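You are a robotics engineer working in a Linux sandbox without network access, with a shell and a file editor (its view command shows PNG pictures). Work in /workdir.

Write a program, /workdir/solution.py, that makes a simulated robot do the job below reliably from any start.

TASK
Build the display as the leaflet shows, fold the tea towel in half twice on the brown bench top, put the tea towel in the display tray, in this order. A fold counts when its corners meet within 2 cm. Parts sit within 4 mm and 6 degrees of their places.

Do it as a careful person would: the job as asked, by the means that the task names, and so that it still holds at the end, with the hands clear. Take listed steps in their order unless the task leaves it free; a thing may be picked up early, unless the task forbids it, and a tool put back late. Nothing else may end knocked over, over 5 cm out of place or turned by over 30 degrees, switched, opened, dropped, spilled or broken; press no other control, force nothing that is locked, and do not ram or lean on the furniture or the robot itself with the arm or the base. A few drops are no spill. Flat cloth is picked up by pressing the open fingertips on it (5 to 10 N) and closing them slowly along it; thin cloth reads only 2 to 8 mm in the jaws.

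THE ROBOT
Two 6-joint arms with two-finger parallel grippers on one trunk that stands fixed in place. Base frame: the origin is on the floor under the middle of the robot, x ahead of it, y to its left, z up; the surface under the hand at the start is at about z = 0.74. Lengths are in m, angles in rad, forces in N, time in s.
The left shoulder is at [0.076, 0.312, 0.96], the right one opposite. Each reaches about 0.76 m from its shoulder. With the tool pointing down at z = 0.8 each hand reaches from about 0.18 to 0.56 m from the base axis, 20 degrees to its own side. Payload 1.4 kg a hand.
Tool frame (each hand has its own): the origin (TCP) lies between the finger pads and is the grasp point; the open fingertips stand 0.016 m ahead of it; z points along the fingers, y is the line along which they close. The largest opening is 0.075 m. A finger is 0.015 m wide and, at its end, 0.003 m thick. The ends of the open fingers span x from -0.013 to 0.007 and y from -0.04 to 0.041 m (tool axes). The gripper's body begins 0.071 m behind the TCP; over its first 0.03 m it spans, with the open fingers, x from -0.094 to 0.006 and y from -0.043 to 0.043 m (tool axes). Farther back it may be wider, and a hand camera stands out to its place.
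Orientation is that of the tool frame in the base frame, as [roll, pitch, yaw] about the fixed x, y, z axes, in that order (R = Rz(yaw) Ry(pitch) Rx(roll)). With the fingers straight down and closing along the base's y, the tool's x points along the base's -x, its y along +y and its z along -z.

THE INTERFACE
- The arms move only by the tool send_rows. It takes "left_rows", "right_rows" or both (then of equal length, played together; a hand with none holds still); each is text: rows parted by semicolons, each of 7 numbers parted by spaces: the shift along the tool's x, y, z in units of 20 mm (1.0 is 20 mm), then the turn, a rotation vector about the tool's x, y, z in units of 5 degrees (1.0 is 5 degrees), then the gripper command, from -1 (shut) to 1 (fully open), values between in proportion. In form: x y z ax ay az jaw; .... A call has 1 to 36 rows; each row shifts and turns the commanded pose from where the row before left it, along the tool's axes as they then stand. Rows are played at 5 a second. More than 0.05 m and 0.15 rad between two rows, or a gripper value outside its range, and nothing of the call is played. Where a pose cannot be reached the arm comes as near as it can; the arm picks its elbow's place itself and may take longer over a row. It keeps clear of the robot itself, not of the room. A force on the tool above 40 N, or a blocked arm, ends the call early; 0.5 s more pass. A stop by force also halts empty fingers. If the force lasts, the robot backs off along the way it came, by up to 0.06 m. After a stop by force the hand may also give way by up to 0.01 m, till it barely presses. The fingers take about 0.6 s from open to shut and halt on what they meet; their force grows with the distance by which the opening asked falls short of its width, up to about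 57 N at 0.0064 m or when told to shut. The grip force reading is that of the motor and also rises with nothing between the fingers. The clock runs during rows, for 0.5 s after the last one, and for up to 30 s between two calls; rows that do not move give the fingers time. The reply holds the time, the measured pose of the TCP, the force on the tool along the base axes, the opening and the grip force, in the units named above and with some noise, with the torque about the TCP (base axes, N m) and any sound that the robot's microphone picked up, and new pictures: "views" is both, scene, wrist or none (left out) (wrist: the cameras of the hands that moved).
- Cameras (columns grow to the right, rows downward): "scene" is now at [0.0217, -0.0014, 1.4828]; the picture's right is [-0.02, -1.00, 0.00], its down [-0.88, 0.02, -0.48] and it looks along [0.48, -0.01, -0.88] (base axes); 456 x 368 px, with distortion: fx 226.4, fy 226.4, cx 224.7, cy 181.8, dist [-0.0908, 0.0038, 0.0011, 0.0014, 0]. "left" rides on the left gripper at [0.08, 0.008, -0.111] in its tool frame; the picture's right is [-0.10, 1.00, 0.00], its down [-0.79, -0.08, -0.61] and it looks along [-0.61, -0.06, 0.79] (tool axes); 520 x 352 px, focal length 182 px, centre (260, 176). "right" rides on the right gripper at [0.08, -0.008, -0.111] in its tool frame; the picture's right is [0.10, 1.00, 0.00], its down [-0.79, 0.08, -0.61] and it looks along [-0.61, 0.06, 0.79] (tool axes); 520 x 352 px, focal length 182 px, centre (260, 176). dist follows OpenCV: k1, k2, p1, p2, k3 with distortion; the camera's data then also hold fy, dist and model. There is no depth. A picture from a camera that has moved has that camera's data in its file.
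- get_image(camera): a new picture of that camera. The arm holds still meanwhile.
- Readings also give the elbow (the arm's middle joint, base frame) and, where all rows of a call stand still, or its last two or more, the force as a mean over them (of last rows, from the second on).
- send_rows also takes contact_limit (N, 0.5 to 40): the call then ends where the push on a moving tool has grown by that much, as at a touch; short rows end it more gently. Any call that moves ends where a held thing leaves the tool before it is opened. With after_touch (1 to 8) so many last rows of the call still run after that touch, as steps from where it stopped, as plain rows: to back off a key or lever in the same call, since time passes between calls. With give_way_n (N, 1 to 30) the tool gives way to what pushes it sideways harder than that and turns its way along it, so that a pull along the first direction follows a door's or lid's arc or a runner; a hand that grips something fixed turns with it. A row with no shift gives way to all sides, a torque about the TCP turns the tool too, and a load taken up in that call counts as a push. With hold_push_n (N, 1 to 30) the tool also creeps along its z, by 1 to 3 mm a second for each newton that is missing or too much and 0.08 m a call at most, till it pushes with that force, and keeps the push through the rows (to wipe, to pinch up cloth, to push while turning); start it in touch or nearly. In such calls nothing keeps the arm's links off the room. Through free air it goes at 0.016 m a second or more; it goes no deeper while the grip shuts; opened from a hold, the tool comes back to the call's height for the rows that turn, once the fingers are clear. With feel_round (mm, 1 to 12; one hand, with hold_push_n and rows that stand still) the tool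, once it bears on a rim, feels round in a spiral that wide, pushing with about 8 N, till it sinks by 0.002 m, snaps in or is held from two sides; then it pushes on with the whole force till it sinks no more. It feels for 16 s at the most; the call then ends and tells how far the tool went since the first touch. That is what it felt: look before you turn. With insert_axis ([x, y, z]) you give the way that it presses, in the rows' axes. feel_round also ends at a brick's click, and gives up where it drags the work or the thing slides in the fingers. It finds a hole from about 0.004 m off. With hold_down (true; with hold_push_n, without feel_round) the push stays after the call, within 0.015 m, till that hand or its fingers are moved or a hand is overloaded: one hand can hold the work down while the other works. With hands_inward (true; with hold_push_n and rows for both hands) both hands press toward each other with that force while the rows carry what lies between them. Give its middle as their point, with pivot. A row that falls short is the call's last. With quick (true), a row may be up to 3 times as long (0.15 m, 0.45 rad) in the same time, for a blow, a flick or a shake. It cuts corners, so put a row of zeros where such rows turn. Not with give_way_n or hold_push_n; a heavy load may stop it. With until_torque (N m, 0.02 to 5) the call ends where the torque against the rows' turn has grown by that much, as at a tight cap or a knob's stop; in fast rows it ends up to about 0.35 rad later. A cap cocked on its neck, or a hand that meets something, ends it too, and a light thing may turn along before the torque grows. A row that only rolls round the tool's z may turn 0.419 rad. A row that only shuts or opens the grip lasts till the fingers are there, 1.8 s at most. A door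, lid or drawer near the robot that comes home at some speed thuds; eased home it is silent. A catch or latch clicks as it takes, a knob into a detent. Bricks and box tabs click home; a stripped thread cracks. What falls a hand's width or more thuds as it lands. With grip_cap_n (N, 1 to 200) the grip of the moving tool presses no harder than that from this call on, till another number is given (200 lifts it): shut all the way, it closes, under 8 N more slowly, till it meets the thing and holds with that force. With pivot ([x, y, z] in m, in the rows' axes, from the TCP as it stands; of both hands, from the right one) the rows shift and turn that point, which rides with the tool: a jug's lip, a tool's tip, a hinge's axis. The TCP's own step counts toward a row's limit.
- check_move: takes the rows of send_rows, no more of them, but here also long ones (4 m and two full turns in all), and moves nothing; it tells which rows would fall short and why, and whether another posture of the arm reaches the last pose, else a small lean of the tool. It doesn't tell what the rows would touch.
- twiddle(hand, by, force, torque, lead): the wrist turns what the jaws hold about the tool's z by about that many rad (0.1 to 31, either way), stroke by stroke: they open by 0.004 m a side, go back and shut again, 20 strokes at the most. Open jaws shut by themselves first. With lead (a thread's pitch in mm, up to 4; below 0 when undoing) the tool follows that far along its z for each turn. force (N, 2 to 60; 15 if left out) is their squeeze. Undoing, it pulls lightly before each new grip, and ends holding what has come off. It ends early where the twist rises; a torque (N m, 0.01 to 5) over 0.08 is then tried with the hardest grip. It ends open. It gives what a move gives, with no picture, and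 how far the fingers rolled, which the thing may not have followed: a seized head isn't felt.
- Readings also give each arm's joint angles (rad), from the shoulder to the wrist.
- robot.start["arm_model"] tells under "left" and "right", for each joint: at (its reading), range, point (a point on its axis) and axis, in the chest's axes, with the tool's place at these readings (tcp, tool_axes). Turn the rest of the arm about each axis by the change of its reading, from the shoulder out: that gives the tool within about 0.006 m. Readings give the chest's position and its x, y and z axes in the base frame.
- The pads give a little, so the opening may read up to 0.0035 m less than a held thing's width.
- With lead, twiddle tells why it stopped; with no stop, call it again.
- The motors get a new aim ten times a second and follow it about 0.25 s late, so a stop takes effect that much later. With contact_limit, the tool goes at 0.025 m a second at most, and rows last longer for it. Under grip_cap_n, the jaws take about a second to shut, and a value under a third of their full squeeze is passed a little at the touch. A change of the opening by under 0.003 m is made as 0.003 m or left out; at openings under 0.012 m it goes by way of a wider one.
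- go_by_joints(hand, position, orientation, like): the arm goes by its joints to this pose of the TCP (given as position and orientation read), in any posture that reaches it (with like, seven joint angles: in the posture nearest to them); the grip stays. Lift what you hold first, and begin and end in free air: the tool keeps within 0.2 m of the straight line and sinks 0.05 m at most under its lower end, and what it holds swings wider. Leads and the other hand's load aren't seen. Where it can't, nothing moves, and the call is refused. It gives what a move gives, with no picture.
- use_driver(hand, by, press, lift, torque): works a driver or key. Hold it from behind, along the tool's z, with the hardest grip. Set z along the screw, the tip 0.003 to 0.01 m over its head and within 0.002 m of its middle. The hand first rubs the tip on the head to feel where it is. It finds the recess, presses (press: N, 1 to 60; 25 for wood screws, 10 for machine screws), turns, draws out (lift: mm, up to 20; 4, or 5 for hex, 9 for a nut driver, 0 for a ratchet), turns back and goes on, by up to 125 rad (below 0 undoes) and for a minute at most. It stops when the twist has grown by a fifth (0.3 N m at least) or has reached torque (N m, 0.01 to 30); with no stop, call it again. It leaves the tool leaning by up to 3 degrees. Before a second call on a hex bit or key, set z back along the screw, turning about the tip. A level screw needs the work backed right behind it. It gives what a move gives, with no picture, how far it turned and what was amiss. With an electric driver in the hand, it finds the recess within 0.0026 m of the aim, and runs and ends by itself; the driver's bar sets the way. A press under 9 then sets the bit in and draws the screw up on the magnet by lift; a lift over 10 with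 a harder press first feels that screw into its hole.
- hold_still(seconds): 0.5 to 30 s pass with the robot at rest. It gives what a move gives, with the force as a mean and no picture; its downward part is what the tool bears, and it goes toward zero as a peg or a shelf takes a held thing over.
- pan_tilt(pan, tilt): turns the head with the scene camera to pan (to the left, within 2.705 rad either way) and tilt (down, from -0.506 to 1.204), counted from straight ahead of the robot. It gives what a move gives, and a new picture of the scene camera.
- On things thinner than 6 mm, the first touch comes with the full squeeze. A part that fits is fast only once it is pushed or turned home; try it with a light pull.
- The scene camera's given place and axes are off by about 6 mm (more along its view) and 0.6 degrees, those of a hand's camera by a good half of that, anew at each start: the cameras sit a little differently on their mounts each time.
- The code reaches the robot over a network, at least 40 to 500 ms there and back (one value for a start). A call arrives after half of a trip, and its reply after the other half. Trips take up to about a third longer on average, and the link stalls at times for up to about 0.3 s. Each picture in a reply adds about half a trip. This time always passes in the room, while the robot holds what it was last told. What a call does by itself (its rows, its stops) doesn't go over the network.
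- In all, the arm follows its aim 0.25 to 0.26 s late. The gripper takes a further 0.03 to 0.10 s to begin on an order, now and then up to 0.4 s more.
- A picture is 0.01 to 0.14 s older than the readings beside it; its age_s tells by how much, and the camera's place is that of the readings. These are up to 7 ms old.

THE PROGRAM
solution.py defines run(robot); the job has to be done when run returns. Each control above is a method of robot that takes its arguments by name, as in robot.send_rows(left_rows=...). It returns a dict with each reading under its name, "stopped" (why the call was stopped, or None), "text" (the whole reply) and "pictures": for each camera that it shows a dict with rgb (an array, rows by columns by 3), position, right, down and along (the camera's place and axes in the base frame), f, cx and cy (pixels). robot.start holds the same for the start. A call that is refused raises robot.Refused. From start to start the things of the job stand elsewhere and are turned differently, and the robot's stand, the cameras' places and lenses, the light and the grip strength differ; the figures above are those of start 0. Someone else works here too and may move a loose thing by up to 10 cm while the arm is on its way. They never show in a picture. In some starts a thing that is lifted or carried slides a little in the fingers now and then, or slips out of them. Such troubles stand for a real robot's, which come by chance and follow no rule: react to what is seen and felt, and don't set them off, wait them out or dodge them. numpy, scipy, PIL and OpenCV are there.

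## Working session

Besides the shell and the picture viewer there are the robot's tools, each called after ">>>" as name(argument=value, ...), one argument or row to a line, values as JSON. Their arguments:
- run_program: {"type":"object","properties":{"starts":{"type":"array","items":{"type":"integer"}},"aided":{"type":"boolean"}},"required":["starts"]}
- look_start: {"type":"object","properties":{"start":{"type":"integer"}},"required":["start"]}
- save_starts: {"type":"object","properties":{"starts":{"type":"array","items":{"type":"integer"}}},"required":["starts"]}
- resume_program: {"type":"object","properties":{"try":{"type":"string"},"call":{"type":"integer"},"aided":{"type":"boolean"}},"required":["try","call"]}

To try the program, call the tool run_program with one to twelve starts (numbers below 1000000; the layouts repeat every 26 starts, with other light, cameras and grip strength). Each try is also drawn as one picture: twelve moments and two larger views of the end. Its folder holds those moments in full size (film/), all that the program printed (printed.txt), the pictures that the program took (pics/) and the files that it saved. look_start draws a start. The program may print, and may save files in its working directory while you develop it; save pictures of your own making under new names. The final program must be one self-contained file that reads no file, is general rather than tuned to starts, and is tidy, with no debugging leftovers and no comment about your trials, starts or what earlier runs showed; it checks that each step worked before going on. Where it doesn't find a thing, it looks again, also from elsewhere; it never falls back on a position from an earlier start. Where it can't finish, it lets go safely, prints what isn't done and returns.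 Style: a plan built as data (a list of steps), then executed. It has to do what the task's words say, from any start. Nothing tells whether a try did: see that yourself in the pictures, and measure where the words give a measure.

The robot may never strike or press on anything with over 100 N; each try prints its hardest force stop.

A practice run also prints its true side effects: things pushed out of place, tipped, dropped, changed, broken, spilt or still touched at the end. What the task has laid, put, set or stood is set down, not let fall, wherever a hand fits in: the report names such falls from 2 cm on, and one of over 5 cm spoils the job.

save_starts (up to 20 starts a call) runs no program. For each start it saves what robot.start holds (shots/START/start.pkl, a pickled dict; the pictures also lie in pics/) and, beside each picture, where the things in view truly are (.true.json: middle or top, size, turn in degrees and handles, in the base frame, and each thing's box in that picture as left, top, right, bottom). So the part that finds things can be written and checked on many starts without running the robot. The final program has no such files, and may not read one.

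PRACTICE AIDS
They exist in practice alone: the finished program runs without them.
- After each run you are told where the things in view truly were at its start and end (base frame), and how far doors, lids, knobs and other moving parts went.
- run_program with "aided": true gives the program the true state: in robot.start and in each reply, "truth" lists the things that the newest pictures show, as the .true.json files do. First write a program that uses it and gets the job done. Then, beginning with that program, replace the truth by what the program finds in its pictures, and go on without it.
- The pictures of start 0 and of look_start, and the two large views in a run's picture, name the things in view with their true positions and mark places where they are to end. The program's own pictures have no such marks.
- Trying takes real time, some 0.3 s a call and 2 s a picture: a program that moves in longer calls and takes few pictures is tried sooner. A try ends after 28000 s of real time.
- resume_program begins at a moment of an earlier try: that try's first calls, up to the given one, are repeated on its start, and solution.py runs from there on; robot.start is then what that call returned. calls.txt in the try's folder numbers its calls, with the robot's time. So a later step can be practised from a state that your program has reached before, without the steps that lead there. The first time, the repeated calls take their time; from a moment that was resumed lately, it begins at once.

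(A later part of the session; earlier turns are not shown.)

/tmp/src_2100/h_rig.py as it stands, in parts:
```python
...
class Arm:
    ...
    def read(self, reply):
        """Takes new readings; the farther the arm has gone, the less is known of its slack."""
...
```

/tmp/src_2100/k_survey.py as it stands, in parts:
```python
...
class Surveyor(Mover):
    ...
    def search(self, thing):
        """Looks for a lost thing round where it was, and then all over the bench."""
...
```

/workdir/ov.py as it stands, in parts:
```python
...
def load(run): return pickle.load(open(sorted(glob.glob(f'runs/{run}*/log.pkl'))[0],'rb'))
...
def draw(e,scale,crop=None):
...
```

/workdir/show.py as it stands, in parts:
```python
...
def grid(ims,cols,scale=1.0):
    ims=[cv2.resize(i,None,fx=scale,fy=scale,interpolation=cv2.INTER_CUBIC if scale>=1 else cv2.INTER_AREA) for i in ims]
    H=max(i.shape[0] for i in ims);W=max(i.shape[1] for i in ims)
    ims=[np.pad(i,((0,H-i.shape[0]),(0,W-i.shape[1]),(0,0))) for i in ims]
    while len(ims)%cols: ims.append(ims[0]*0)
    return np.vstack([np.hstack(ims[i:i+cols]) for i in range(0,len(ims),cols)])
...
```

>>> run_program(
  starts=[156,159,161,166,168,175,183,186,189,196,202,207],
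  aided=true,
)

```text
start 156: the program ran to its end; ended at 661 s after 297 calls; force stops 0; side effects: none; picture: runs/057_start156/film.png
truly, at the start (base frame, m): display tray middle [0.516, -0.34, 0.754], turned -53.0 degrees; sign post middle [0.56, 0.523, 0.799], turned 166.0 degrees; sign post middle [0.549, 0.48, 0.799], turned 166.0 degrees; dark green sign middle [0.363, 0.565, 0.765], turned 139.0 degrees; cream label block middle [0.317, 0.4, 0.763], turned -12.0 degrees; little woven hoop middle [0.534, 0.417, 0.788], turned -104.0 degrees; tea towel middle [0.445, 0.11, 0.741], its own corners [[0.279, -0.123, 0.741], [0.596, -0.127, 0.745], [0.604, 0.335, 0.741], [0.287, 0.338, 0.741]], 100% lying open; brown bench top top [0.63, 0.1, 0.74], turned -90.0 degrees; display tray top [0.506, -0.348, 0.745], turned -53.0 degrees; post block middle [0.546, 0.465, 0.751], turned -104.0 degrees
truly, at the end (base frame, m): tea towel middle [0.499, -0.311, 0.752], its own corners [[0.592, -0.223, 0.749], [0.577, -0.218, 0.746], [0.609, -0.249, 0.746], [0.591, -0.22, 0.747]], 28% lying open
11:26 12:47 13:61  a -4 2 5 4 -1 T60,4014:77  a 0 4 4 1 -5 a -1 -4 w 2.1 7.3 L0.6 s125  120 F1 W11 -1,-6 -7,-6 t19 0.53
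15:120 16:134  a -0 2 7 10 10 T60,4017:150  a -2 0 5 9 9 a 4 4 i15 i16 m-0 w 3.5 2.1 L0.8 s125  196 F2 W38 1,-5 -21,-5 -6,24 -28,24 t43 0.28 1230
   -22,0,-29,-28 -30,-25,0,-6 1,1,2,5 W38 | (-4,1,5.8)   -26,-8,-32,-31 -30,-26,0,-5 1,1,2,7 W35 | (0,-2,5.0)   -26,-7,-33,-31 -30,-26,-6,-8 1,1,1,4 W33 | (-1,-1,6.3)   -26,-6,-33,-31 -30,-27,-4,-7 1,1,1,4 W35 |
  236 P W35 2,-3 -19,-3 -5,23 -26,23 t43 0.27
18:236 19:262  a -9 w 10.1 4.9 L-0.1 s0  295 S W44 1,-3 -32,31 15,-5 -18,28 t45 0.28
  in tray [ 4. 18.]
   -32,0,-18,-17 0,-31,-2,-5 1,1,2,4 W45 |297 Trouble('the left arm cannot reach [ 0.619 -0.217  0.813]') < need:757 < route:1333 < go:1369 < pat_test:2760 < experiment:2786 < run:2700
calls 297 sim 661s real 901s cpu 37s

start 159: the program ran to its end; ended at 678 s after 331 calls; force stops 0; side effects: none; picture: runs/057_start159/film.png
truly, at the start (base frame, m): display tray middle [0.502, -0.433, 0.754], turned 29.0 degrees; sign post middle [0.595, 0.437, 0.799], turned -177.0 degrees; sign post middle [0.598, 0.393, 0.799], turned -177.0 degrees; dark green sign middle [0.327, 0.401, 0.765], turned -114.0 degrees; cream label block middle [0.436, 0.314, 0.763], turned -56.0 degrees; little woven hoop middle [0.602, 0.328, 0.788], turned -87.0 degrees; tea towel middle [0.375, 0.009, 0.741], its own corners [[0.199, -0.216, 0.741], [0.515, -0.234, 0.745], [0.544, 0.226, 0.741], [0.227, 0.244, 0.741]], 100% lying open; brown bench top top [0.58, 0.0, 0.74], turned -90.0 degrees; display tray top [0.508, -0.443, 0.745], turned 29.0 degrees; post block middle [0.599, 0.378, 0.751], turned -87.0 degrees; display leaflet middle [0.688, 0.004, 0.873], turned -96.0 degrees
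truly, at the end (base frame, m): cream label block middle [0.436, 0.314, 0.763], turned -56.0 degrees; little woven hoop middle [0.602, 0.328, 0.788], turned -87.0 degrees; tea towel middle [0.364, -0.332, 0.755], its own corners [[0.461, -0.235, 0.746], [0.384, -0.236, 0.746], [0.405, -0.23, 0.746], [0.43, -0.219, 0.746]], 25% lying open
11:26 Trouble when trying to slide the tray aside: row 1 steps farther than a row can; nothing moved
12:73  [78 left lead 4] [80 left lead 3]Trouble when trying to turn the towel: the left arm does not follow its aim
13:101  a -12 -4 1 3 1 T-60,-4014:117  a -16 -4 4 9 10 a -2 0 w 2.4 2.4 L0.3 s65  160 F1 W5 1,-3 -1,-3 t18 0.53
15:160 16:174  a -1 2 7 11 11 T60,4017:190  a -2 2 7 10 11 a 2 4 i13 i12 m-1 w 2.7 2.2 L0.6 s95  236 F2 W49 24,-1 -43,-7 44,21 -23,14 t43 0.25 0123
   -45,-1,-25,0 -22,-14,0,-1 1,1,1,1 W50 | (-4,1,1.8)   -49,-5,-29,-12 -22,-14,0,-3 1,1,1,1 W45 | (0,-3,0.2)   -51,-4,-28,-3 -23,-19,-4,-3 1,1,1,3 W52 | (-2,1,2.1)   -51,-5,-27,-3 -23,-19,-3,-3 1,1,1,2 W52 |
  275 P W52 24,0 -46,-4 48,20 -22,16 t45 0.24
18:275 19:299  a -8 w 9.5 3.8 L-0.1 s0  329 S W77 31,-15 -21,-5 77,1 24,11 t64 0.25
  in tray [ 3. 33.]
calls 330 sim 678s real 944s cpu 47s

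start 161: the program ran to its end; ended at 675 s after 308 calls; force stops 0; side effects: none; picture: runs/057_start161/film.png
truly, at the start (base frame, m): display tray middle [0.487, -0.419, 0.754], turned 94.0 degrees; sign post middle [0.598, 0.338, 0.799], turned 147.0 degrees; sign post middle [0.574, 0.3, 0.799], turned 147.0 degrees; dark green sign middle [0.434, 0.357, 0.765], turned -108.0 degrees; cream label block middle [0.314, 0.221, 0.763], turned 167.0 degrees; little woven hoop middle [0.539, 0.246, 0.788], turned -123.0 degrees; tea towel middle [0.445, -0.04, 0.741], its own corners [[0.279, -0.273, 0.741], [0.596, -0.277, 0.745], [0.604, 0.185, 0.741], [0.287, 0.188, 0.741]], 100% lying open; brown bench top top [0.63, -0.05, 0.74], turned -90.0 degrees; display tray top [0.499, -0.418, 0.745], turned 94.0 degrees; post block middle [0.566, 0.287, 0.751], turned -123.0 degrees
truly, at the end (base frame, m): sign post middle [0.574, 0.3, 0.799], turned 147.0 degrees; little woven hoop middle [0.539, 0.246, 0.788], turned -123.0 degrees; tea towel middle [0.551, -0.336, 0.752], its own corners [[0.63, -0.233, 0.746], [0.577, -0.215, 0.746], [0.584, -0.225, 0.746], [0.583, -0.209, 0.749]], 26% lying open; brown bench top top [0.63, -0.05, 0.74], turned -90.0 degrees
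11:26 12:60 13:74  a -13 -7 -12 -16 -25 T60,4014:90  a -9 -3 -0 1 -1 a -4 -1 w 7.0 7.4 L0.6 s125  132 F1 W9 3,-8 4,-7 t16 0.52
15:132 16:146  a 0 4 8 11 11 T60,4017:162  a -1 3 7 11 12 a -1 4 i8 i8 m2 w 6.7 8.5 L0.8 s125  208 F2 W26 7,5 -2,6 8,19 -1,20 t36 0.26 1230
   -8,-6,-7,0 -19,-26,-5,0 1,1,3,5 W27 | (-2,-0,3.4)   -22,-19,-21,-14 -20,-25,-5,-2 1,1,2,2 W24 | (-4,-1,2.8)   -22,-19,-22,-14 -20,-25,-6,-3 1,1,1,2 W23 | (-3,-1,3.5)   -47,-44,-47,-40 -20,-26,-5,-1 1,1,1,2 W25 |
  247 P W25 7,4 -3,5 7,19 -3,20 t37 0.27
18:247 19:272  a -11 w 9.6 7.0 L-0.1 s0  306 S W55 47,-24 -7,10 53,-18 -1,16 t50 0.26
  in tray [14. 15.]
   -44,-40,-36,0 -4,-15,0,-39 1,1,4,1 W56 |308 Trouble('the left arm cannot reach [ 0.627 -0.193  0.813]') < need:757 < route:1333 < go:1369 < pat_test:2760 < experiment:2786 < run:2700
calls 308 sim 675s real 859s cpu 42s

start 166: the program ran to its end; ended at 638 s after 312 calls; force stops 0; side effects: none; picture: runs/057_start166/film.png
truly, at the start (base frame, m): display tray middle [0.45, -0.376, 0.754], turned -89.0 degrees; sign post middle [0.483, 0.508, 0.799], turned -142.0 degrees; sign post middle [0.511, 0.472, 0.799], turned -142.0 degrees; dark green sign middle [0.341, 0.399, 0.765], turned -24.0 degrees; cream label block middle [0.305, 0.569, 0.763], turned -94.0 degrees; little woven hoop middle [0.551, 0.421, 0.788], turned -52.0 degrees; tea towel middle [0.414, 0.072, 0.741], its own corners [[0.237, -0.152, 0.741], [0.553, -0.172, 0.745], [0.584, 0.288, 0.741], [0.268, 0.308, 0.741]], 100% lying open; brown bench top top [0.58, 0.05, 0.74], turned -90.0 degrees; display tray top [0.438, -0.376, 0.745], turned -89.0 degrees; post block middle [0.52, 0.46, 0.751], turned -52.0 degrees
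truly, at the end (base frame, m): tea towel middle [0.446, -0.368, 0.751], its own corners [[0.514, -0.257, 0.75], [0.49, -0.249, 0.746], [0.504, -0.251, 0.748], [0.512, -0.262, 0.748]], 26% lying open; brown bench top top [0.58, 0.05, 0.74], turned -90.0 degrees
11:26 12:48 13:62  a -5 1 3 2 -2 T60,4014:78  a -9 -2 3 4 2 a 3 -2 w 2.2 2.2 L0.3 s125  121 F1 W8 1,-5 5,-4 t27 0.52
15:121 16:135  a -4 2 7 11 11 T60,4017:150  a -2 2 6 9 10 a 10 2 i12 i12 m-4 i11 m5 i12 m-0 w 2.5 7.6 L0.8 s125  213 F2 W27 -10,9 -12,-10 3,27 1,8 t49 0.27 1230
   -13,-1,0,-10 -27,-17,-9,0 1,2,4,5 W27 | (-2,0,5.5)   -21,-14,-14,-21 -26,-18,-10,2 1,3,4,5 W28 | (-0,-6,4.3)   -22,-13,-13,-21 -25,-19,-10,0 1,3,4,5 W25 | (-3,-2,6.0)   -22,-14,-14,-22 -25,-18,-11,1 1,3,4,5 W26 |
  253 P W26 -8,12 -8,-6 0,26 0,6 t49 0.27
18:253 19:278  a -4 w 10.4 5.9 L-0.1 s0  310 S W25 2,5 -14,2 24,-8 8,-11 t48 0.26
  in tray [-0. 33.]
   -24,-10,-2,0 0,-3,-14,-9 1,3,3,5 W26 |312 Trouble('the left arm cannot reach [ 0.524 -0.248  0.813]') < need:757 < route:1333 < go:1369 < pat_test:2760 < experiment:2786 < run:2700
calls 312 sim 638s real 887s cpu 40s

start 168: the program ran to its end; ended at 653 s after 312 calls; force stops 0; side effects: none; picture: runs/057_start168/film.png
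truly, at the start (base frame, m): display tray middle [0.426, -0.482, 0.754], turned 85.0 degrees; sign post middle [0.509, 0.353, 0.799], turned 156.0 degrees; sign post middle [0.49, 0.312, 0.799], turned 156.0 degrees; dark green sign middle [0.321, 0.248, 0.765], turned -9.0 degrees; cream label block middle [0.272, 0.389, 0.763], turned 69.0 degrees; little woven hoop middle [0.464, 0.252, 0.788], turned -114.0 degrees; tea towel middle [0.395, -0.04, 0.741], its own corners [[0.229, -0.273, 0.741], [0.546, -0.277, 0.745], [0.554, 0.185, 0.741], [0.237, 0.188, 0.741]], 100% lying open; brown bench top top [0.58, -0.05, 0.74], turned -90.0 degrees; display tray top [0.438, -0.483, 0.745], turned 85.0 degrees; post block middle [0.484, 0.298, 0.751], turned -114.0 degrees
truly, at the end (base frame, m): tea towel middle [0.53, -0.328, 0.75], its own corners [[0.584, -0.204, 0.748], [0.569, -0.204, 0.746], [0.605, -0.226, 0.746], [0.577, -0.207, 0.747]], 27% lying open; brown bench top top [0.58, -0.05, 0.74], turned -90.0 degrees
11:24 12:64 13:78  a -5 -1 -4 -7 -11 T60,4014:94  a -11 -4 -0 2 1 a -6 2 w 2.2 6.8 L0.3 s125  137 F1 W7 2,-4 4,-4 t17 0.53
15:137 16:151  a -2 2 6 9 9 T60,4017:167  a -3 1 6 9 11 a -4 5 i8 i9 m2 w 4.3 3.2 L0.8 s125  212 F2 W56 -10,11 -16,33 -4,20 -10,41 t30 0.28 0123
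   -16,0,-10,-20 -20,-53,-12,0 1,1,2,1 W57 | (-4,-0,3.7)   -21,1,-21,-30 -20,-51,-11,3 1,1,1,1 W62 | (-1,-2,3.1)   -22,3,-21,-31 -19,-47,-9,3 1,1,2,1 W60 | (-5,-1,3.8)   -33,-4,-35,-46 -19,-43,-8,5 1,2,1,1 W64 |
  251 P W63 -11,13 -29,23 -13,24 -31,34 t26 0.29
18:251 19:277  a -2 w 10.1 4.3 L-0.1 s0  310 S W42 7,3 -36,22 15,0 -28,19 t37 0.27
  in tray [10. 19.]
   -30,0,-23,-16 0,-30,-5,-3 1,1,2,3 W42 |312 Trouble('the left arm cannot reach [ 0.609 -0.195  0.813]') < need:757 < route:1333 < go:1369 < pat_test:2760 < experiment:2786 < run:2700
calls 312 sim 653s real 931s cpu 40s

start 175: the program ran to its end; ended at 524 s after 275 calls; force stops 0; side effects: none; picture: runs/057_start175/film.png
truly, at the start (base frame, m): display tray middle [0.517, -0.351, 0.754], turned 17.0 degrees; sign post middle [0.555, 0.574, 0.799], turned -170.0 degrees; sign post middle [0.563, 0.53, 0.799], turned -170.0 degrees; dark green sign middle [0.475, 0.463, 0.765], turned -85.0 degrees; cream label block middle [0.295, 0.384, 0.763], turned 15.0 degrees; little woven hoop middle [0.574, 0.466, 0.788], turned -80.0 degrees; tea towel middle [0.495, 0.118, 0.741], its own corners [[0.347, -0.127, 0.741], [0.663, -0.107, 0.745], [0.637, 0.354, 0.741], [0.321, 0.334, 0.741]], 100% lying open; brown bench top top [0.63, 0.1, 0.74], turned -90.0 degrees; display tray top [0.52, -0.362, 0.745], turned 17.0 degrees; post block middle [0.565, 0.515, 0.751], turned -80.0 degrees
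truly, at the end (base frame, m): display tray middle [0.432, -0.403, 0.754], turned -89.0 degrees; tea towel middle [0.516, -0.052, 0.751], its own corners [[0.559, 0.063, 0.743], [0.555, 0.119, 0.741], [0.502, -0.05, 0.741], [0.648, -0.13, 0.753]], 35% lying open
11:26 12:45 13:59  a -7 -1 2 1 -6 T60,4014:75  a -5 -0 3 1 -4 a -4 -3 w 2.6 2.2 L0.6 s125  118 F1 W7 1,-5 -1,-5 t18 0.53
15:118 16:132  a -4 0 6 9 10 T60,4017:148  a -3 1 6 10 11 a -0 3 i12 i12 m-1 w 0.0 1.9 L0.8 s125Trouble when trying to fold the towel again: the fingers have not caught the towel
 a -6 -5 -3 -4 a 4 16 i18 i18 m-1 w 0.0 1.9 L0.8 s125Trouble when trying to fold the towel again: the fingers have not caught the towel
 a -13 -12 -12 -16 -18 a 6 -4 i19 i21 m1 w 1.4 3.8 L0.8 s125  274 F2 W266 -88,193 53,168 4,-55 146,-80 t43 0.35 1203
calls 275 sim 524s real 756s cpu 40s

start 183: the program ran to its end; ended at 587 s after 297 calls; force stops 0; side effects: none; picture: runs/057_start183/film.png
truly, at the start (base frame, m): display tray middle [0.551, -0.407, 0.754], turned 26.0 degrees; sign post middle [0.496, 0.45, 0.799], turned -173.0 degrees; sign post middle [0.502, 0.405, 0.799], turned -173.0 degrees; dark green sign middle [0.62, 0.601, 0.765], turned -9.0 degrees; cream label block middle [0.385, 0.36, 0.763], turned -76.0 degrees; little woven hoop middle [0.51, 0.341, 0.788], turned -83.0 degrees; tea towel middle [0.541, 0.031, 0.741], its own corners [[0.374, -0.201, 0.741], [0.691, -0.206, 0.745], [0.701, 0.255, 0.741], [0.384, 0.26, 0.741]], 100% lying open; brown bench top top [0.68, 0.05, 0.74], turned -90.0 degrees; display tray top [0.556, -0.418, 0.745], turned 26.0 degrees; post block middle [0.504, 0.39, 0.751], turned -83.0 degrees
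truly, at the end (base frame, m): tea towel middle [0.454, -0.308, 0.75], its own corners [[0.548, -0.222, 0.749], [0.548, -0.22, 0.746], [0.568, -0.251, 0.746], [0.544, -0.217, 0.748]], 29% lying open; brown bench top top [0.68, 0.05, 0.74], turned -90.0 degrees
11:26 12:46 13:60  a -1 3 4 2 -3 T-60,-4014:76  a -6 -0 2 -0 -5 a -3 -2 w 2.2 7.5 L0.6 s125  119 F1 W9 -1,-7 -2,-7 t18 0.54
15:119 16:133  a 1 3 8 11 11 T-60,-4017:149  a -4 -0 4 7 6 a 2 5 i13 i13 m-0 w 3.2 4.6 L0.8 s125  196 F2 W42 7,-2 -22,-3 -7,20 -36,19 t40 0.28 1230
   -23,0,-37,-30 -23,-20,0,-2 1,1,4,6 W42 | (-5,0,3.6)   -23,-5,-38,-31 -22,-22,0,-2 1,1,4,6 W40 | (-3,-1,2.8)   -23,-5,-38,-31 -22,-22,1,-4 1,1,3,4 W40 | (-4,2,4.1)   -24,-5,-38,-31 -22,-22,1,-4 1,1,3,5 W40 |
  235 P W40 7,-4 -19,0 -7,18 -33,22 t40 0.28
18:235 19:261  a -11 w 10.2 2.4 L-0.1 s0  295 S W41 4,-5 -19,31 0,-2 -23,34 t44 0.29
  in tray [6. 3.]
   -22,0,-26,-21 -3,-33,0,-5 1,1,3,4 W42 |297 Trouble('the left arm cannot reach [ 0.58  -0.219  0.813]') < need:757 < route:1333 < go:1369 < pat_test:2760 < experiment:2786 < run:2700
calls 297 sim 587s real 817s cpu 37s

start 186: the program ran to its end; ended at 619 s after 303 calls; force stops 0; side effects: none; picture: runs/057_start186/film.png
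truly, at the start (base frame, m): display tray middle [0.487, -0.455, 0.754], turned 38.0 degrees; sign post middle [0.514, 0.461, 0.799], turned 179.0 degrees; sign post middle [0.513, 0.416, 0.799], turned 179.0 degrees; dark green sign middle [0.467, 0.554, 0.765], turned -179.0 degrees; cream label block middle [0.303, 0.294, 0.763], turned -129.0 degrees; little woven hoop middle [0.512, 0.351, 0.788], turned -91.0 degrees; tea towel middle [0.474, -0.019, 0.741], its own corners [[0.286, -0.234, 0.741], [0.6, -0.27, 0.745], [0.655, 0.188, 0.741], [0.34, 0.224, 0.741]], 100% lying open; brown bench top top [0.63, 0.0, 0.74], turned -90.0 degrees; display tray top [0.494, -0.464, 0.745], turned 38.0 degrees; post block middle [0.513, 0.401, 0.751], turned -91.0 degrees
truly, at the end (base frame, m): tea towel middle [0.463, -0.313, 0.752], its own corners [[0.516, -0.192, 0.75], [0.533, -0.213, 0.746], [0.54, -0.214, 0.747], [0.513, -0.196, 0.748]], 27% lying open; brown bench top top [0.63, 0.0, 0.74], turned -90.0 degrees
11:26 12:60 13:74  a -3 2 4 2 -3 T-60,-4014:90  a -9 -1 2 0 -5 a -4 -8 w 1.8 2.2 L0.6 s125  133 F1 W7 -2,-4 3,-4 t22 0.52
15:133 16:147  a 1 3 6 8 7 T-60,-4017:163  a 1 3 7 9 7 a 0 -2 i13 i13 m-1 w 2.9 5.8 L0.8 s125  210 F2 W43 1,2 -3,-15 -27,33 -31,16 t37 0.26 1230
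   -3,0,-32,-31 -33,-18,-2,0 1,1,1,2 W43 | (-5,-0,3.2)   -6,-9,-35,-34 -32,-20,-1,1 1,1,1,2 W43 | (-2,0,2.2)   -6,-9,-36,-35 -32,-19,-2,0 1,1,1,2 W43 | (-3,0,4.0)   -9,-9,-36,-34 -33,-19,-2,0 1,1,1,2 W41 |
  245 P W41 2,2 0,-13 -25,33 -27,17 t37 0.27
18:245 19:269  a -5 w 10.1 2.6 L-0.1 s0  301 S W32 3,4 -7,1 -17,20 -27,17 t41 0.27
  in tray [ 5. 20.]
   -7,0,-27,-24 -21,-22,-4,0 1,2,3,5 W33 |303 Trouble('the left arm cannot reach [ 0.55  -0.192  0.813]') < need:757 < route:1333 < go:1369 < pat_test:2760 < experiment:2786 < run:2700
calls 303 sim 619s real 814s cpu 40s

start 189: the program ran to its end; ended at 671 s after 364 calls; force stops 0; side effects: none; picture: runs/057_start189/film.png
truly, at the start (base frame, m): display tray middle [0.54, -0.397, 0.754], turned 119.0 degrees; sign post middle [0.475, 0.465, 0.799], turned 168.0 degrees; sign post middle [0.466, 0.421, 0.799], turned 168.0 degrees; dark green sign middle [0.368, 0.418, 0.765], turned -106.0 degrees; cream label block middle [0.707, 0.38, 0.763], turned 108.0 degrees; little woven hoop middle [0.452, 0.357, 0.788], turned -102.0 degrees; tea towel middle [0.445, 0.06, 0.741], its own corners [[0.279, -0.173, 0.741], [0.596, -0.177, 0.745], [0.604, 0.285, 0.741], [0.287, 0.288, 0.741]], 100% lying open; brown bench top top [0.63, 0.05, 0.74], turned -90.0 degrees; display tray top [0.55, -0.391, 0.745], turned 119.0 degrees; post block middle [0.463, 0.406, 0.751], turned -102.0 degrees
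truly, at the end (base frame, m): cream label block middle [0.707, 0.38, 0.763], turned 108.0 degrees; tea towel middle [0.441, -0.378, 0.751], its own corners [[0.506, -0.261, 0.75], [0.498, -0.267, 0.746], [0.505, -0.267, 0.748], [0.509, -0.266, 0.749]], 25% lying open
11:26 12:68 13:82  a -5 0 2 1 -4 T-60,-4014:98  a -14 -7 -4 -5 -9 a 1 -3 w 2.2 4.4 L0.3 s125  141 F1 W8 -2,-4 -2,-6 t18 0.53
15:141 16:155  a -1 2 7 10 9 T-60,-4017:171  a -4 0 6 9 10 a 3 2 i13 i14 m3 i15 m1 w 0.0 2.9 L0.8 s125Trouble when trying to fold the towel again: the fingers have not caught the towel
 a -5 -5 -3 -3 1 a 6 8 i11 i12 m3 i12 m-1 w 7.5 7.5 L0.8 s125  269 F2 W29 -11,9 -4,-13 -2,28 5,5 t28 0.28 1203
   -9,-5,0,-11 -29,-15,-9,0 1,3,5,5 W29 | (-5,3,2.6)   -16,-16,-12,-18 -27,-14,-8,3 1,3,5,5 W30 | (-3,-0,1.3)   -16,-16,-11,-19 -27,-15,-8,0 1,2,4,4 W27 | (-5,1,2.8)   -18,-17,-13,-21 -26,-15,-10,2 1,3,5,4 W28 |
  308 P W28 -8,12 -1,-10 -3,27 4,4 t28 0.27
18:308 19:329  a -7 w 9.5 7.7 L-0.1 s0  362 S W11 -3,5 -7,0 8,6 4,1 t39 0.25
  in tray [ 3. 28.]
   -11,-4,0,-3 -6,-6,-5,0 1,3,4,5 W11 |364 Trouble('the left arm cannot reach [ 0.519 -0.261  0.813]') < need:757 < route:1333 < go:1369 < pat_test:2760 < experiment:2786 < run:2700
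calls 364 sim 671s real 930s cpu 46s

start 196: the program ran to its end; ended at 607 s after 311 calls; force stops 0; side effects: none; picture: runs/057_start196/film.png
truly, at the start (base frame, m): display tray middle [0.549, -0.425, 0.754], turned 86.0 degrees; sign post middle [0.517, 0.368, 0.799], turned 180.0 degrees; sign post middle [0.517, 0.323, 0.799], turned 180.0 degrees; dark green sign middle [0.338, 0.4, 0.765], turned 83.0 degrees; cream label block middle [0.651, 0.366, 0.763], turned -142.0 degrees; little woven hoop middle [0.517, 0.258, 0.788], turned -90.0 degrees; tea towel middle [0.445, -0.04, 0.741], its own corners [[0.279, -0.273, 0.741], [0.596, -0.277, 0.745], [0.604, 0.185, 0.741], [0.287, 0.188, 0.741]], 100% lying open; brown bench top top [0.63, -0.05, 0.74], turned -90.0 degrees; post block middle [0.517, 0.308, 0.751], turned -90.0 degrees
truly, at the end (base frame, m): cream label block middle [0.651, 0.366, 0.763], turned -142.0 degrees; tea towel middle [0.445, -0.326, 0.751], its own corners [[0.525, -0.215, 0.748], [0.506, -0.219, 0.746], [0.512, -0.222, 0.746], [0.515, -0.213, 0.747]], 27% lying open; brown bench top top [0.63, -0.05, 0.74], turned -90.0 degrees; post block middle [0.517, 0.308, 0.751], turned -90.0 degrees
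11:26 12:66 13:80  a -5 0 3 2 -3 T-60,-2414:96  a -10 -4 0 -1 -6 a -3 -3 w 5.5 4.8 L0.3 s125  137 F1 W9 -1,-6 -2,-7 t20 0.54
15:137 16:151  a -2 1 6 10 9 T-60,-4017:167  a -3 1 6 9 8 a 2 4 i14 i15 m0 w 2.7 2.1 L0.8 s125  213 F2 W39 -2,7 -4,-17 0,39 -2,15 t40 0.27 0123
   -4,0,-2,-4 -40,-23,-8,0 1,1,1,1 W40 | (-4,1,4.4)   -15,-17,-19,-22 -36,-21,-6,4 1,1,1,1 W41 | (-0,2,3.6)   -15,-17,-20,-21 -36,-21,-8,2 1,1,1,1 W38 | (-2,1,4.5)   -16,-17,-20,-22 -35,-21,-7,3 1,1,1,1 W38 |
  252 P W38 -2,9 1,-13 -6,38 -3,14 t39 0.27
18:252 19:276  a 1 w 10.1 3.4 L-0.1 s0  309 S W19 10,-2 -6,3 19,4 3,9 t38 0.27
  in tray [ 1. 31.]
   -19,-13,-10,0 -6,-9,-0,-2 1,1,2,3 W20 |311 Trouble('the left arm cannot reach [ 0.535 -0.214  0.813]') < need:757 < route:1333 < go:1369 < pat_test:2760 < experiment:2786 < run:2700
calls 311 sim 607s real 823s cpu 41s

start 202: the program ran to its end; ended at 590 s after 312 calls; force stops 0; side effects: none; picture: runs/057_start202/film.png
truly, at the start (base frame, m): display tray middle [0.493, -0.347, 0.754], turned -9.0 degrees; sign post middle [0.448, 0.517, 0.799], turned -149.0 degrees; sign post middle [0.472, 0.479, 0.799], turned -149.0 degrees; dark green sign middle [0.431, 0.616, 0.765], turned 8.0 degrees; cream label block middle [0.296, 0.44, 0.763], turned -83.0 degrees; little woven hoop middle [0.506, 0.423, 0.788], turned -59.0 degrees; tea towel middle [0.464, 0.094, 0.741], its own corners [[0.298, -0.139, 0.741], [0.615, -0.143, 0.745], [0.623, 0.319, 0.741], [0.306, 0.322, 0.741]], 100% lying open; brown bench top top [0.63, 0.1, 0.74], turned -90.0 degrees; display tray top [0.491, -0.359, 0.745], turned -9.0 degrees; post block middle [0.48, 0.466, 0.751], turned -59.0 degrees
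truly, at the end (base frame, m): tea towel middle [0.43, -0.364, 0.751], its own corners [[0.495, -0.248, 0.751], [0.498, -0.266, 0.746], [0.504, -0.25, 0.746], [0.481, -0.242, 0.748]], 26% lying open; brown bench top top [0.63, 0.1, 0.74], turned -90.0 degrees
11:26 12:65 13:79  a -6 -0 3 2 -3 T-60,-4014:95  a -10 -2 2 1 -2 a 0 -5 w 2.8 2.4 L0.3 s125  138 F1 W10 -3,-8 -2,-9 t18 0.53
15:138 16:152  a -2 2 7 11 11 T-60,-4017:168  a -4 0 5 8 9 a 5 -0 i14 i15 m1 w 3.0 7.0 L0.8 s125  214 F2 W45 6,-2 -6,-20 -19,36 -31,17 t35 0.28 1230
   -6,0,-31,-25 -38,-17,0,-2 1,1,1,3 W45 | (-1,1,3.9)   -6,-1,-30,-25 -38,-17,0,-2 1,1,1,3 W45 | (-2,-1,2.6)   -6,-1,-30,-24 -37,-17,0,-4 1,1,2,4 W44 | (-3,-0,3.7)   -5,-9,-31,-26 -38,-17,0,-4 1,1,9,13 W47 |
  253 P W46 5,-4 4,-20 -21,33 -22,17 t34 0.27
18:253 19:277  a -4 w 9.2 6.6 L-0.1 s0  310 S W29 14,-6 -6,-16 -3,18 -23,8 t37 0.26
  in tray [ 1. 28.]
   -6,0,-23,-9 -24,-8,0,-6 1,1,3,6 W29 |312 Trouble('the left arm cannot reach [ 0.514 -0.242  0.813]') < need:757 < route:1333 < go:1369 < pat_test:2760 < experiment:2786 < run:2700
calls 312 sim 590s real 801s cpu 41s

start 207: the program ran to its end; ended at 314 s after 154 calls; force stops 0; side effects: none; picture: runs/057_start207/film.png
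truly, at the start (base frame, m): display tray middle [0.484, -0.41, 0.754], turned -53.0 degrees; sign post middle [0.585, 0.515, 0.799], turned -173.0 degrees; sign post middle [0.591, 0.471, 0.799], turned -173.0 degrees; dark green sign middle [0.343, 0.491, 0.765], turned -102.0 degrees; cream label block middle [0.478, 0.444, 0.763], turned 141.0 degrees; little woven hoop middle [0.598, 0.406, 0.788], turned -83.0 degrees; tea towel middle [0.497, 0.075, 0.741], its own corners [[0.341, -0.165, 0.741], [0.658, -0.155, 0.745], [0.647, 0.306, 0.741], [0.33, 0.297, 0.741]], 100% lying open; brown bench top top [0.68, 0.05, 0.74], turned -90.0 degrees; display tray top [0.475, -0.417, 0.745], turned -53.0 degrees; post block middle [0.592, 0.456, 0.751], turned -83.0 degrees
truly, at the end (base frame, m): tea towel middle [0.41, 0.02, 0.742], its own corners [[0.46, -0.182, 0.741], [0.513, 0.129, 0.746], [0.504, 0.218, 0.741], [0.577, -0.089, 0.741]], 62% lying open; brown bench top top [0.68, 0.05, 0.74], turned -90.0 degrees
11:26 12:44 13:58  a -6 0 3 3 -1 T-60,-2414:74  a -12 -4 0 0 -3 a -16 -3 w 0.0 5.6 L0.6 s125Trouble when trying to fold the towel once: the fingers have not caught the towel
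 a -15 -10 -11 -15 -22 a -13 -30 w 2.0 2.3 L0.6 s125  153 F1 W149 -116,-93 9,-89 t20 0.62
calls 154 sim 314s real 417s cpu 27s
```

```bash
cd /workdir && cat > t115.py <<'E'
from ov import *
import re
os.environ['RAW']='1';ims=[];r=sys.argv[1]
for s in sys.argv[2].split(','):
    L=load('%s_start%s'%(r,s));t=open('runs/%s_start%s/printed.txt'%(r,s)).read()
    a=int(re.search(r'(\d+) F2',t).group(1));b=int(re.search(r'(\d+) P ',t).group(1))
    for e in [e for e in L if a<e['n']<=b and e['cam']=='left'][:6]: ims.append(draw(e,1.25,(140,130,380,310)))
cv2.imwrite('v/a.png',grid(ims,6,1))
E
python3 t115.py 057 161,166,196,183
```

```text
(no output)
```

View /workdir/v/a.png

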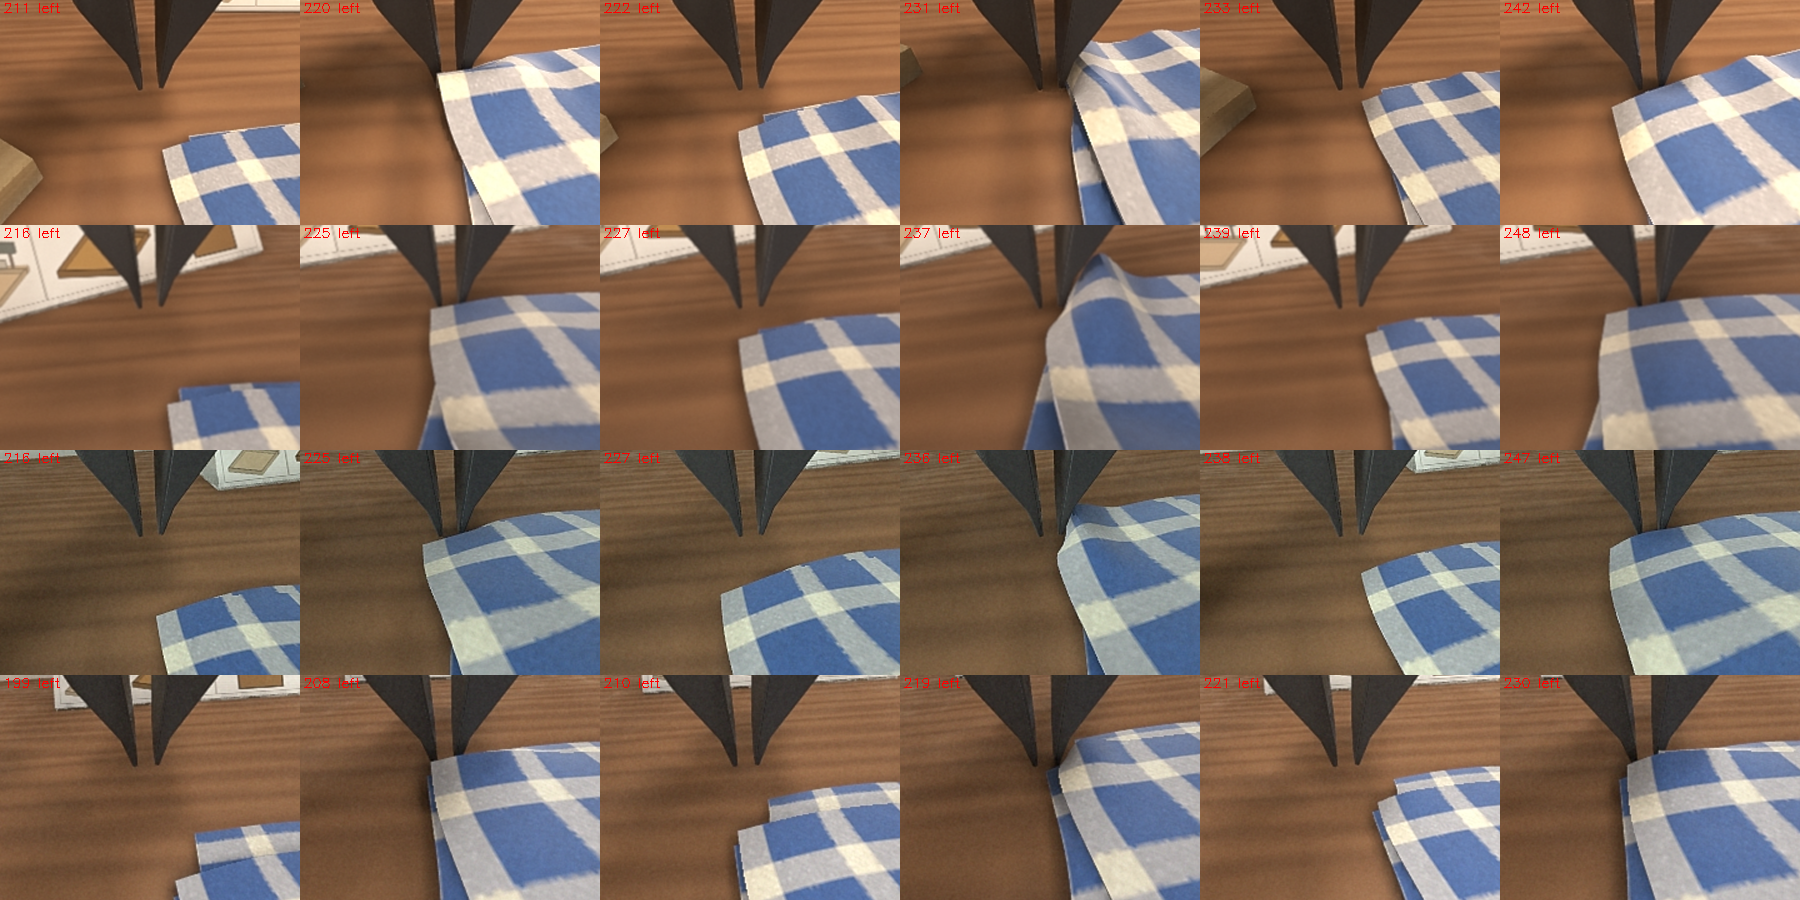

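```bash
cd /workdir && for r in $(seq -w 020 056); do f=$(ls -d runs/${r}_* 2>/dev/null | head -1); [ -n "$f" ] && echo "$r n=$(ls -d runs/${r}_* | wc -l) $(grep -h '^PAR' $f/solution.py | grep -o 'opening=[0-9.]*' | head -1) $(grep -h '^CONFIG' $f/solution.py | sed "s/.*'par'/par/; s/'watch': ([0-9, ]*)//g; s/'tags': ([^)]*)//g; s/[' ]//g" | cut -c1-230)"; done
```

```text
020 n=1  CONFIG={resume:(013,81),last:6}
021 n=4  CONFIG={exp:cal3,verbose:0}
022 n=4  CONFIG={last:7}
023 n=3  CONFIG={last:9}
024 n=4  CONFIG={last:9}
025 n=1  CONFIG={resume:(024_start9,200),exp:ins4,offs:[(0,0,0),(2,0,0),(-2,0,0),(0,2,0),(0,0,0),(2,0,0),(-2,0,0),(0,-2,0)],way:((0,6),(0,-4),[(0,20,0,0,9,-4),(0,20,0,0,5,-6),(0,0,0,0,3,-8)])}
026 n=4  CONFIG={last:9}
027 n=1  CONFIG={resume:(026_start12,143),exp:ins5,ks:[0,1],verbose:0}
028 n=1  CONFIG={resume:(026_start12,143),exp:stiff,verbose:0}
029 n=8 opening=0.05 CONFIG={exp:cloth1,verbose:0}
030 n=6 opening=0.06 CONFIG={exp:cloth1,verbose:0,acts:}
031 n=8 opening=0.06 par:[{inset2:0.035,force2:8,opening2:0.06,pace:0.005},{inset2:0.035,force2:14,opening2:0.06,pace:0.005},{inset2:0.035,force2:22,opening2:0.06,pace:0.005},{inset2:0.035,force2:14,opening2:0.075,pace:0.005},{inset2:0.035,force2:8,op
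032 n=8 opening=0.06 par:[{inset2:0.025,force2:4,opening2:0.075,lean:0.6},{inset2:0.025,force2:6,opening2:0.075,lean:0.6},{inset2:0.03,force2:3,opening2:0.075,lean:0.6},{inset2:0.03,force2:5,opening2:0.07,lean:0.6},{inset2:0.025,force2:4,opening2:0.07
033 n=8 opening=0.06 par:[{force2:6,opening2:0.075,swing:0.6},{force2:10,opening2:0.075,swing:0.6},{force2:15,opening2:0.075,swing:0.6},{force2:20,opening2:0.075,swing:0.6},{force2:6,opening2:0.075,swing:0.3},{force2:10,opening2:0.075,swing:0.3},{forc
034 n=6 opening=0.06 par:[{},{still:0.0},{force4:14.0,force5:3.0},{still:0.0,force4:14.0,force5:10.0},{shift:0.012,inset4:0.025},{tilt4:0.0,force5:10.0}]}
035 n=8 opening=0.06 par:[{},{pull2:0.008,spot:(0.03,0.13)},{inset2:0.018,force2:12.0,spot:(0.15,0.05)},{pull2:0.008,inset2:0.018,swing:0.3}]}
036 n=12 opening=0.06 par:[{stow:21},{opening2:0.06,stow:12},{stow:12},{opening2:0.06,stow:21}]}
037 n=10 opening=0.06 par:[{stow:21},{opening2:0.06,stow:12},{stow:12},{opening2:0.06,stow:21}]}
038 n=12 opening=0.06 par:[{stow:22},{opening2:0.05,carry:0.045,stow:22},{opening2:0.05,dragw:0.06,stow:22},{opening2:0.04,carry:0.045,dragw:0.06,stow:22}]}
039 n=1 opening=0.06 par:[{,last:12}]}
040 n=1 opening=0.06 par:[{,last:12}]}
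041 n=1 opening=0.06 par:[{,stow:2,slow:1,force2:5.0}]}
042 n=1 opening=0.06 par:[{,stow:2,slow:1},{,stow:2,slow:1,stack:0.0015}]}
043 n=1 opening=0.06 par:[{,stow:2,slow:1},{,stow:2,slow:1,stack:0.0015}]}
044 n=12 opening=0.06 par:[{},{opening:0.053,opening2:0.053,}]}
045 n=12 opening=0.052 par:[{},{skew:0.03,carry:0.048,}]}
046 n=12 opening=0.052 par:[{,carry:0.05},{skew:0.03,carry:0.06,}]}
047 n=1 opening=0.052 par:[{,carry:0.055,slow:1}]}
048 n=12 opening=0.052 par:[{,}]}
049 n=12 opening=0.052 par:[{,},{,,carry:0.04,off:0.008}]}
050 n=12 opening=0.052 par:[{swing2:1.1,leans2:(1.0,0.85,0.6,0.3),last:14,,},{swing2:1.1,last:14,,}]}
051 n=12 opening=0.052 par:[{},{beyond:0.1}]}
052 n=12 opening=0.052 par:[{round:1,head:0.026,skew:-0.022},{round:1,head:0.026}]}
053 n=12 opening=0.052 par:[{relay:1,,},{relay:1,spine:0.009,,}]}
054 n=1 opening=0.052 par:[{,strips:1,}]}
055 n=12 opening=0.052 par:[{drift:1},{over:3,drift:1}]}
056 n=12 opening=0.052 par:[{skip:(4,5,6,7,8,9,10,19),last:18,,,strips:1},{skip:(4,5,6,7,8,9,10,19),last:18,,,strips:1,force2:15.0,stack:0.004},{last:10},{last:10},{last:10},{last:10}]}
```

```bash
cd /workdir && cat > t116.py <<'E'
from ov import *
import re
# RUN start:step:cam ... : pictures of the first pinch of a step
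os.environ['RAW']='1';ims=[];r=sys.argv[1]
for a in sys.argv[2:]:
    s,step,cam=a.split(':');L=load('%s_start%s'%(r,s));t=open('runs/%s_start%s/printed.txt'%(r,s)).read()
    a=int(re.search(step+r':(\d+)',t).group(1));E=[e for e in L if a<e['n'] and e['cam']==cam]
    k=[k for k,e in enumerate(E) if e['tools'][cam][1]<0.037 and k>3][0]
    for e in [E[0]]+E[k-3:k+1]: ims.append(draw(e,1.5,(140,150,380,290)));cv2.putText(ims[-1],s,(3,30),0,0.6,(0,0,255),2)
cv2.imwrite('v/a.png',grid(ims,5,1))
E
python3 t116.py 057 207:14:left 175:17:left 189:17:left 156:17:left 186:17:left 161:17:left
```

```text
(no output)
```

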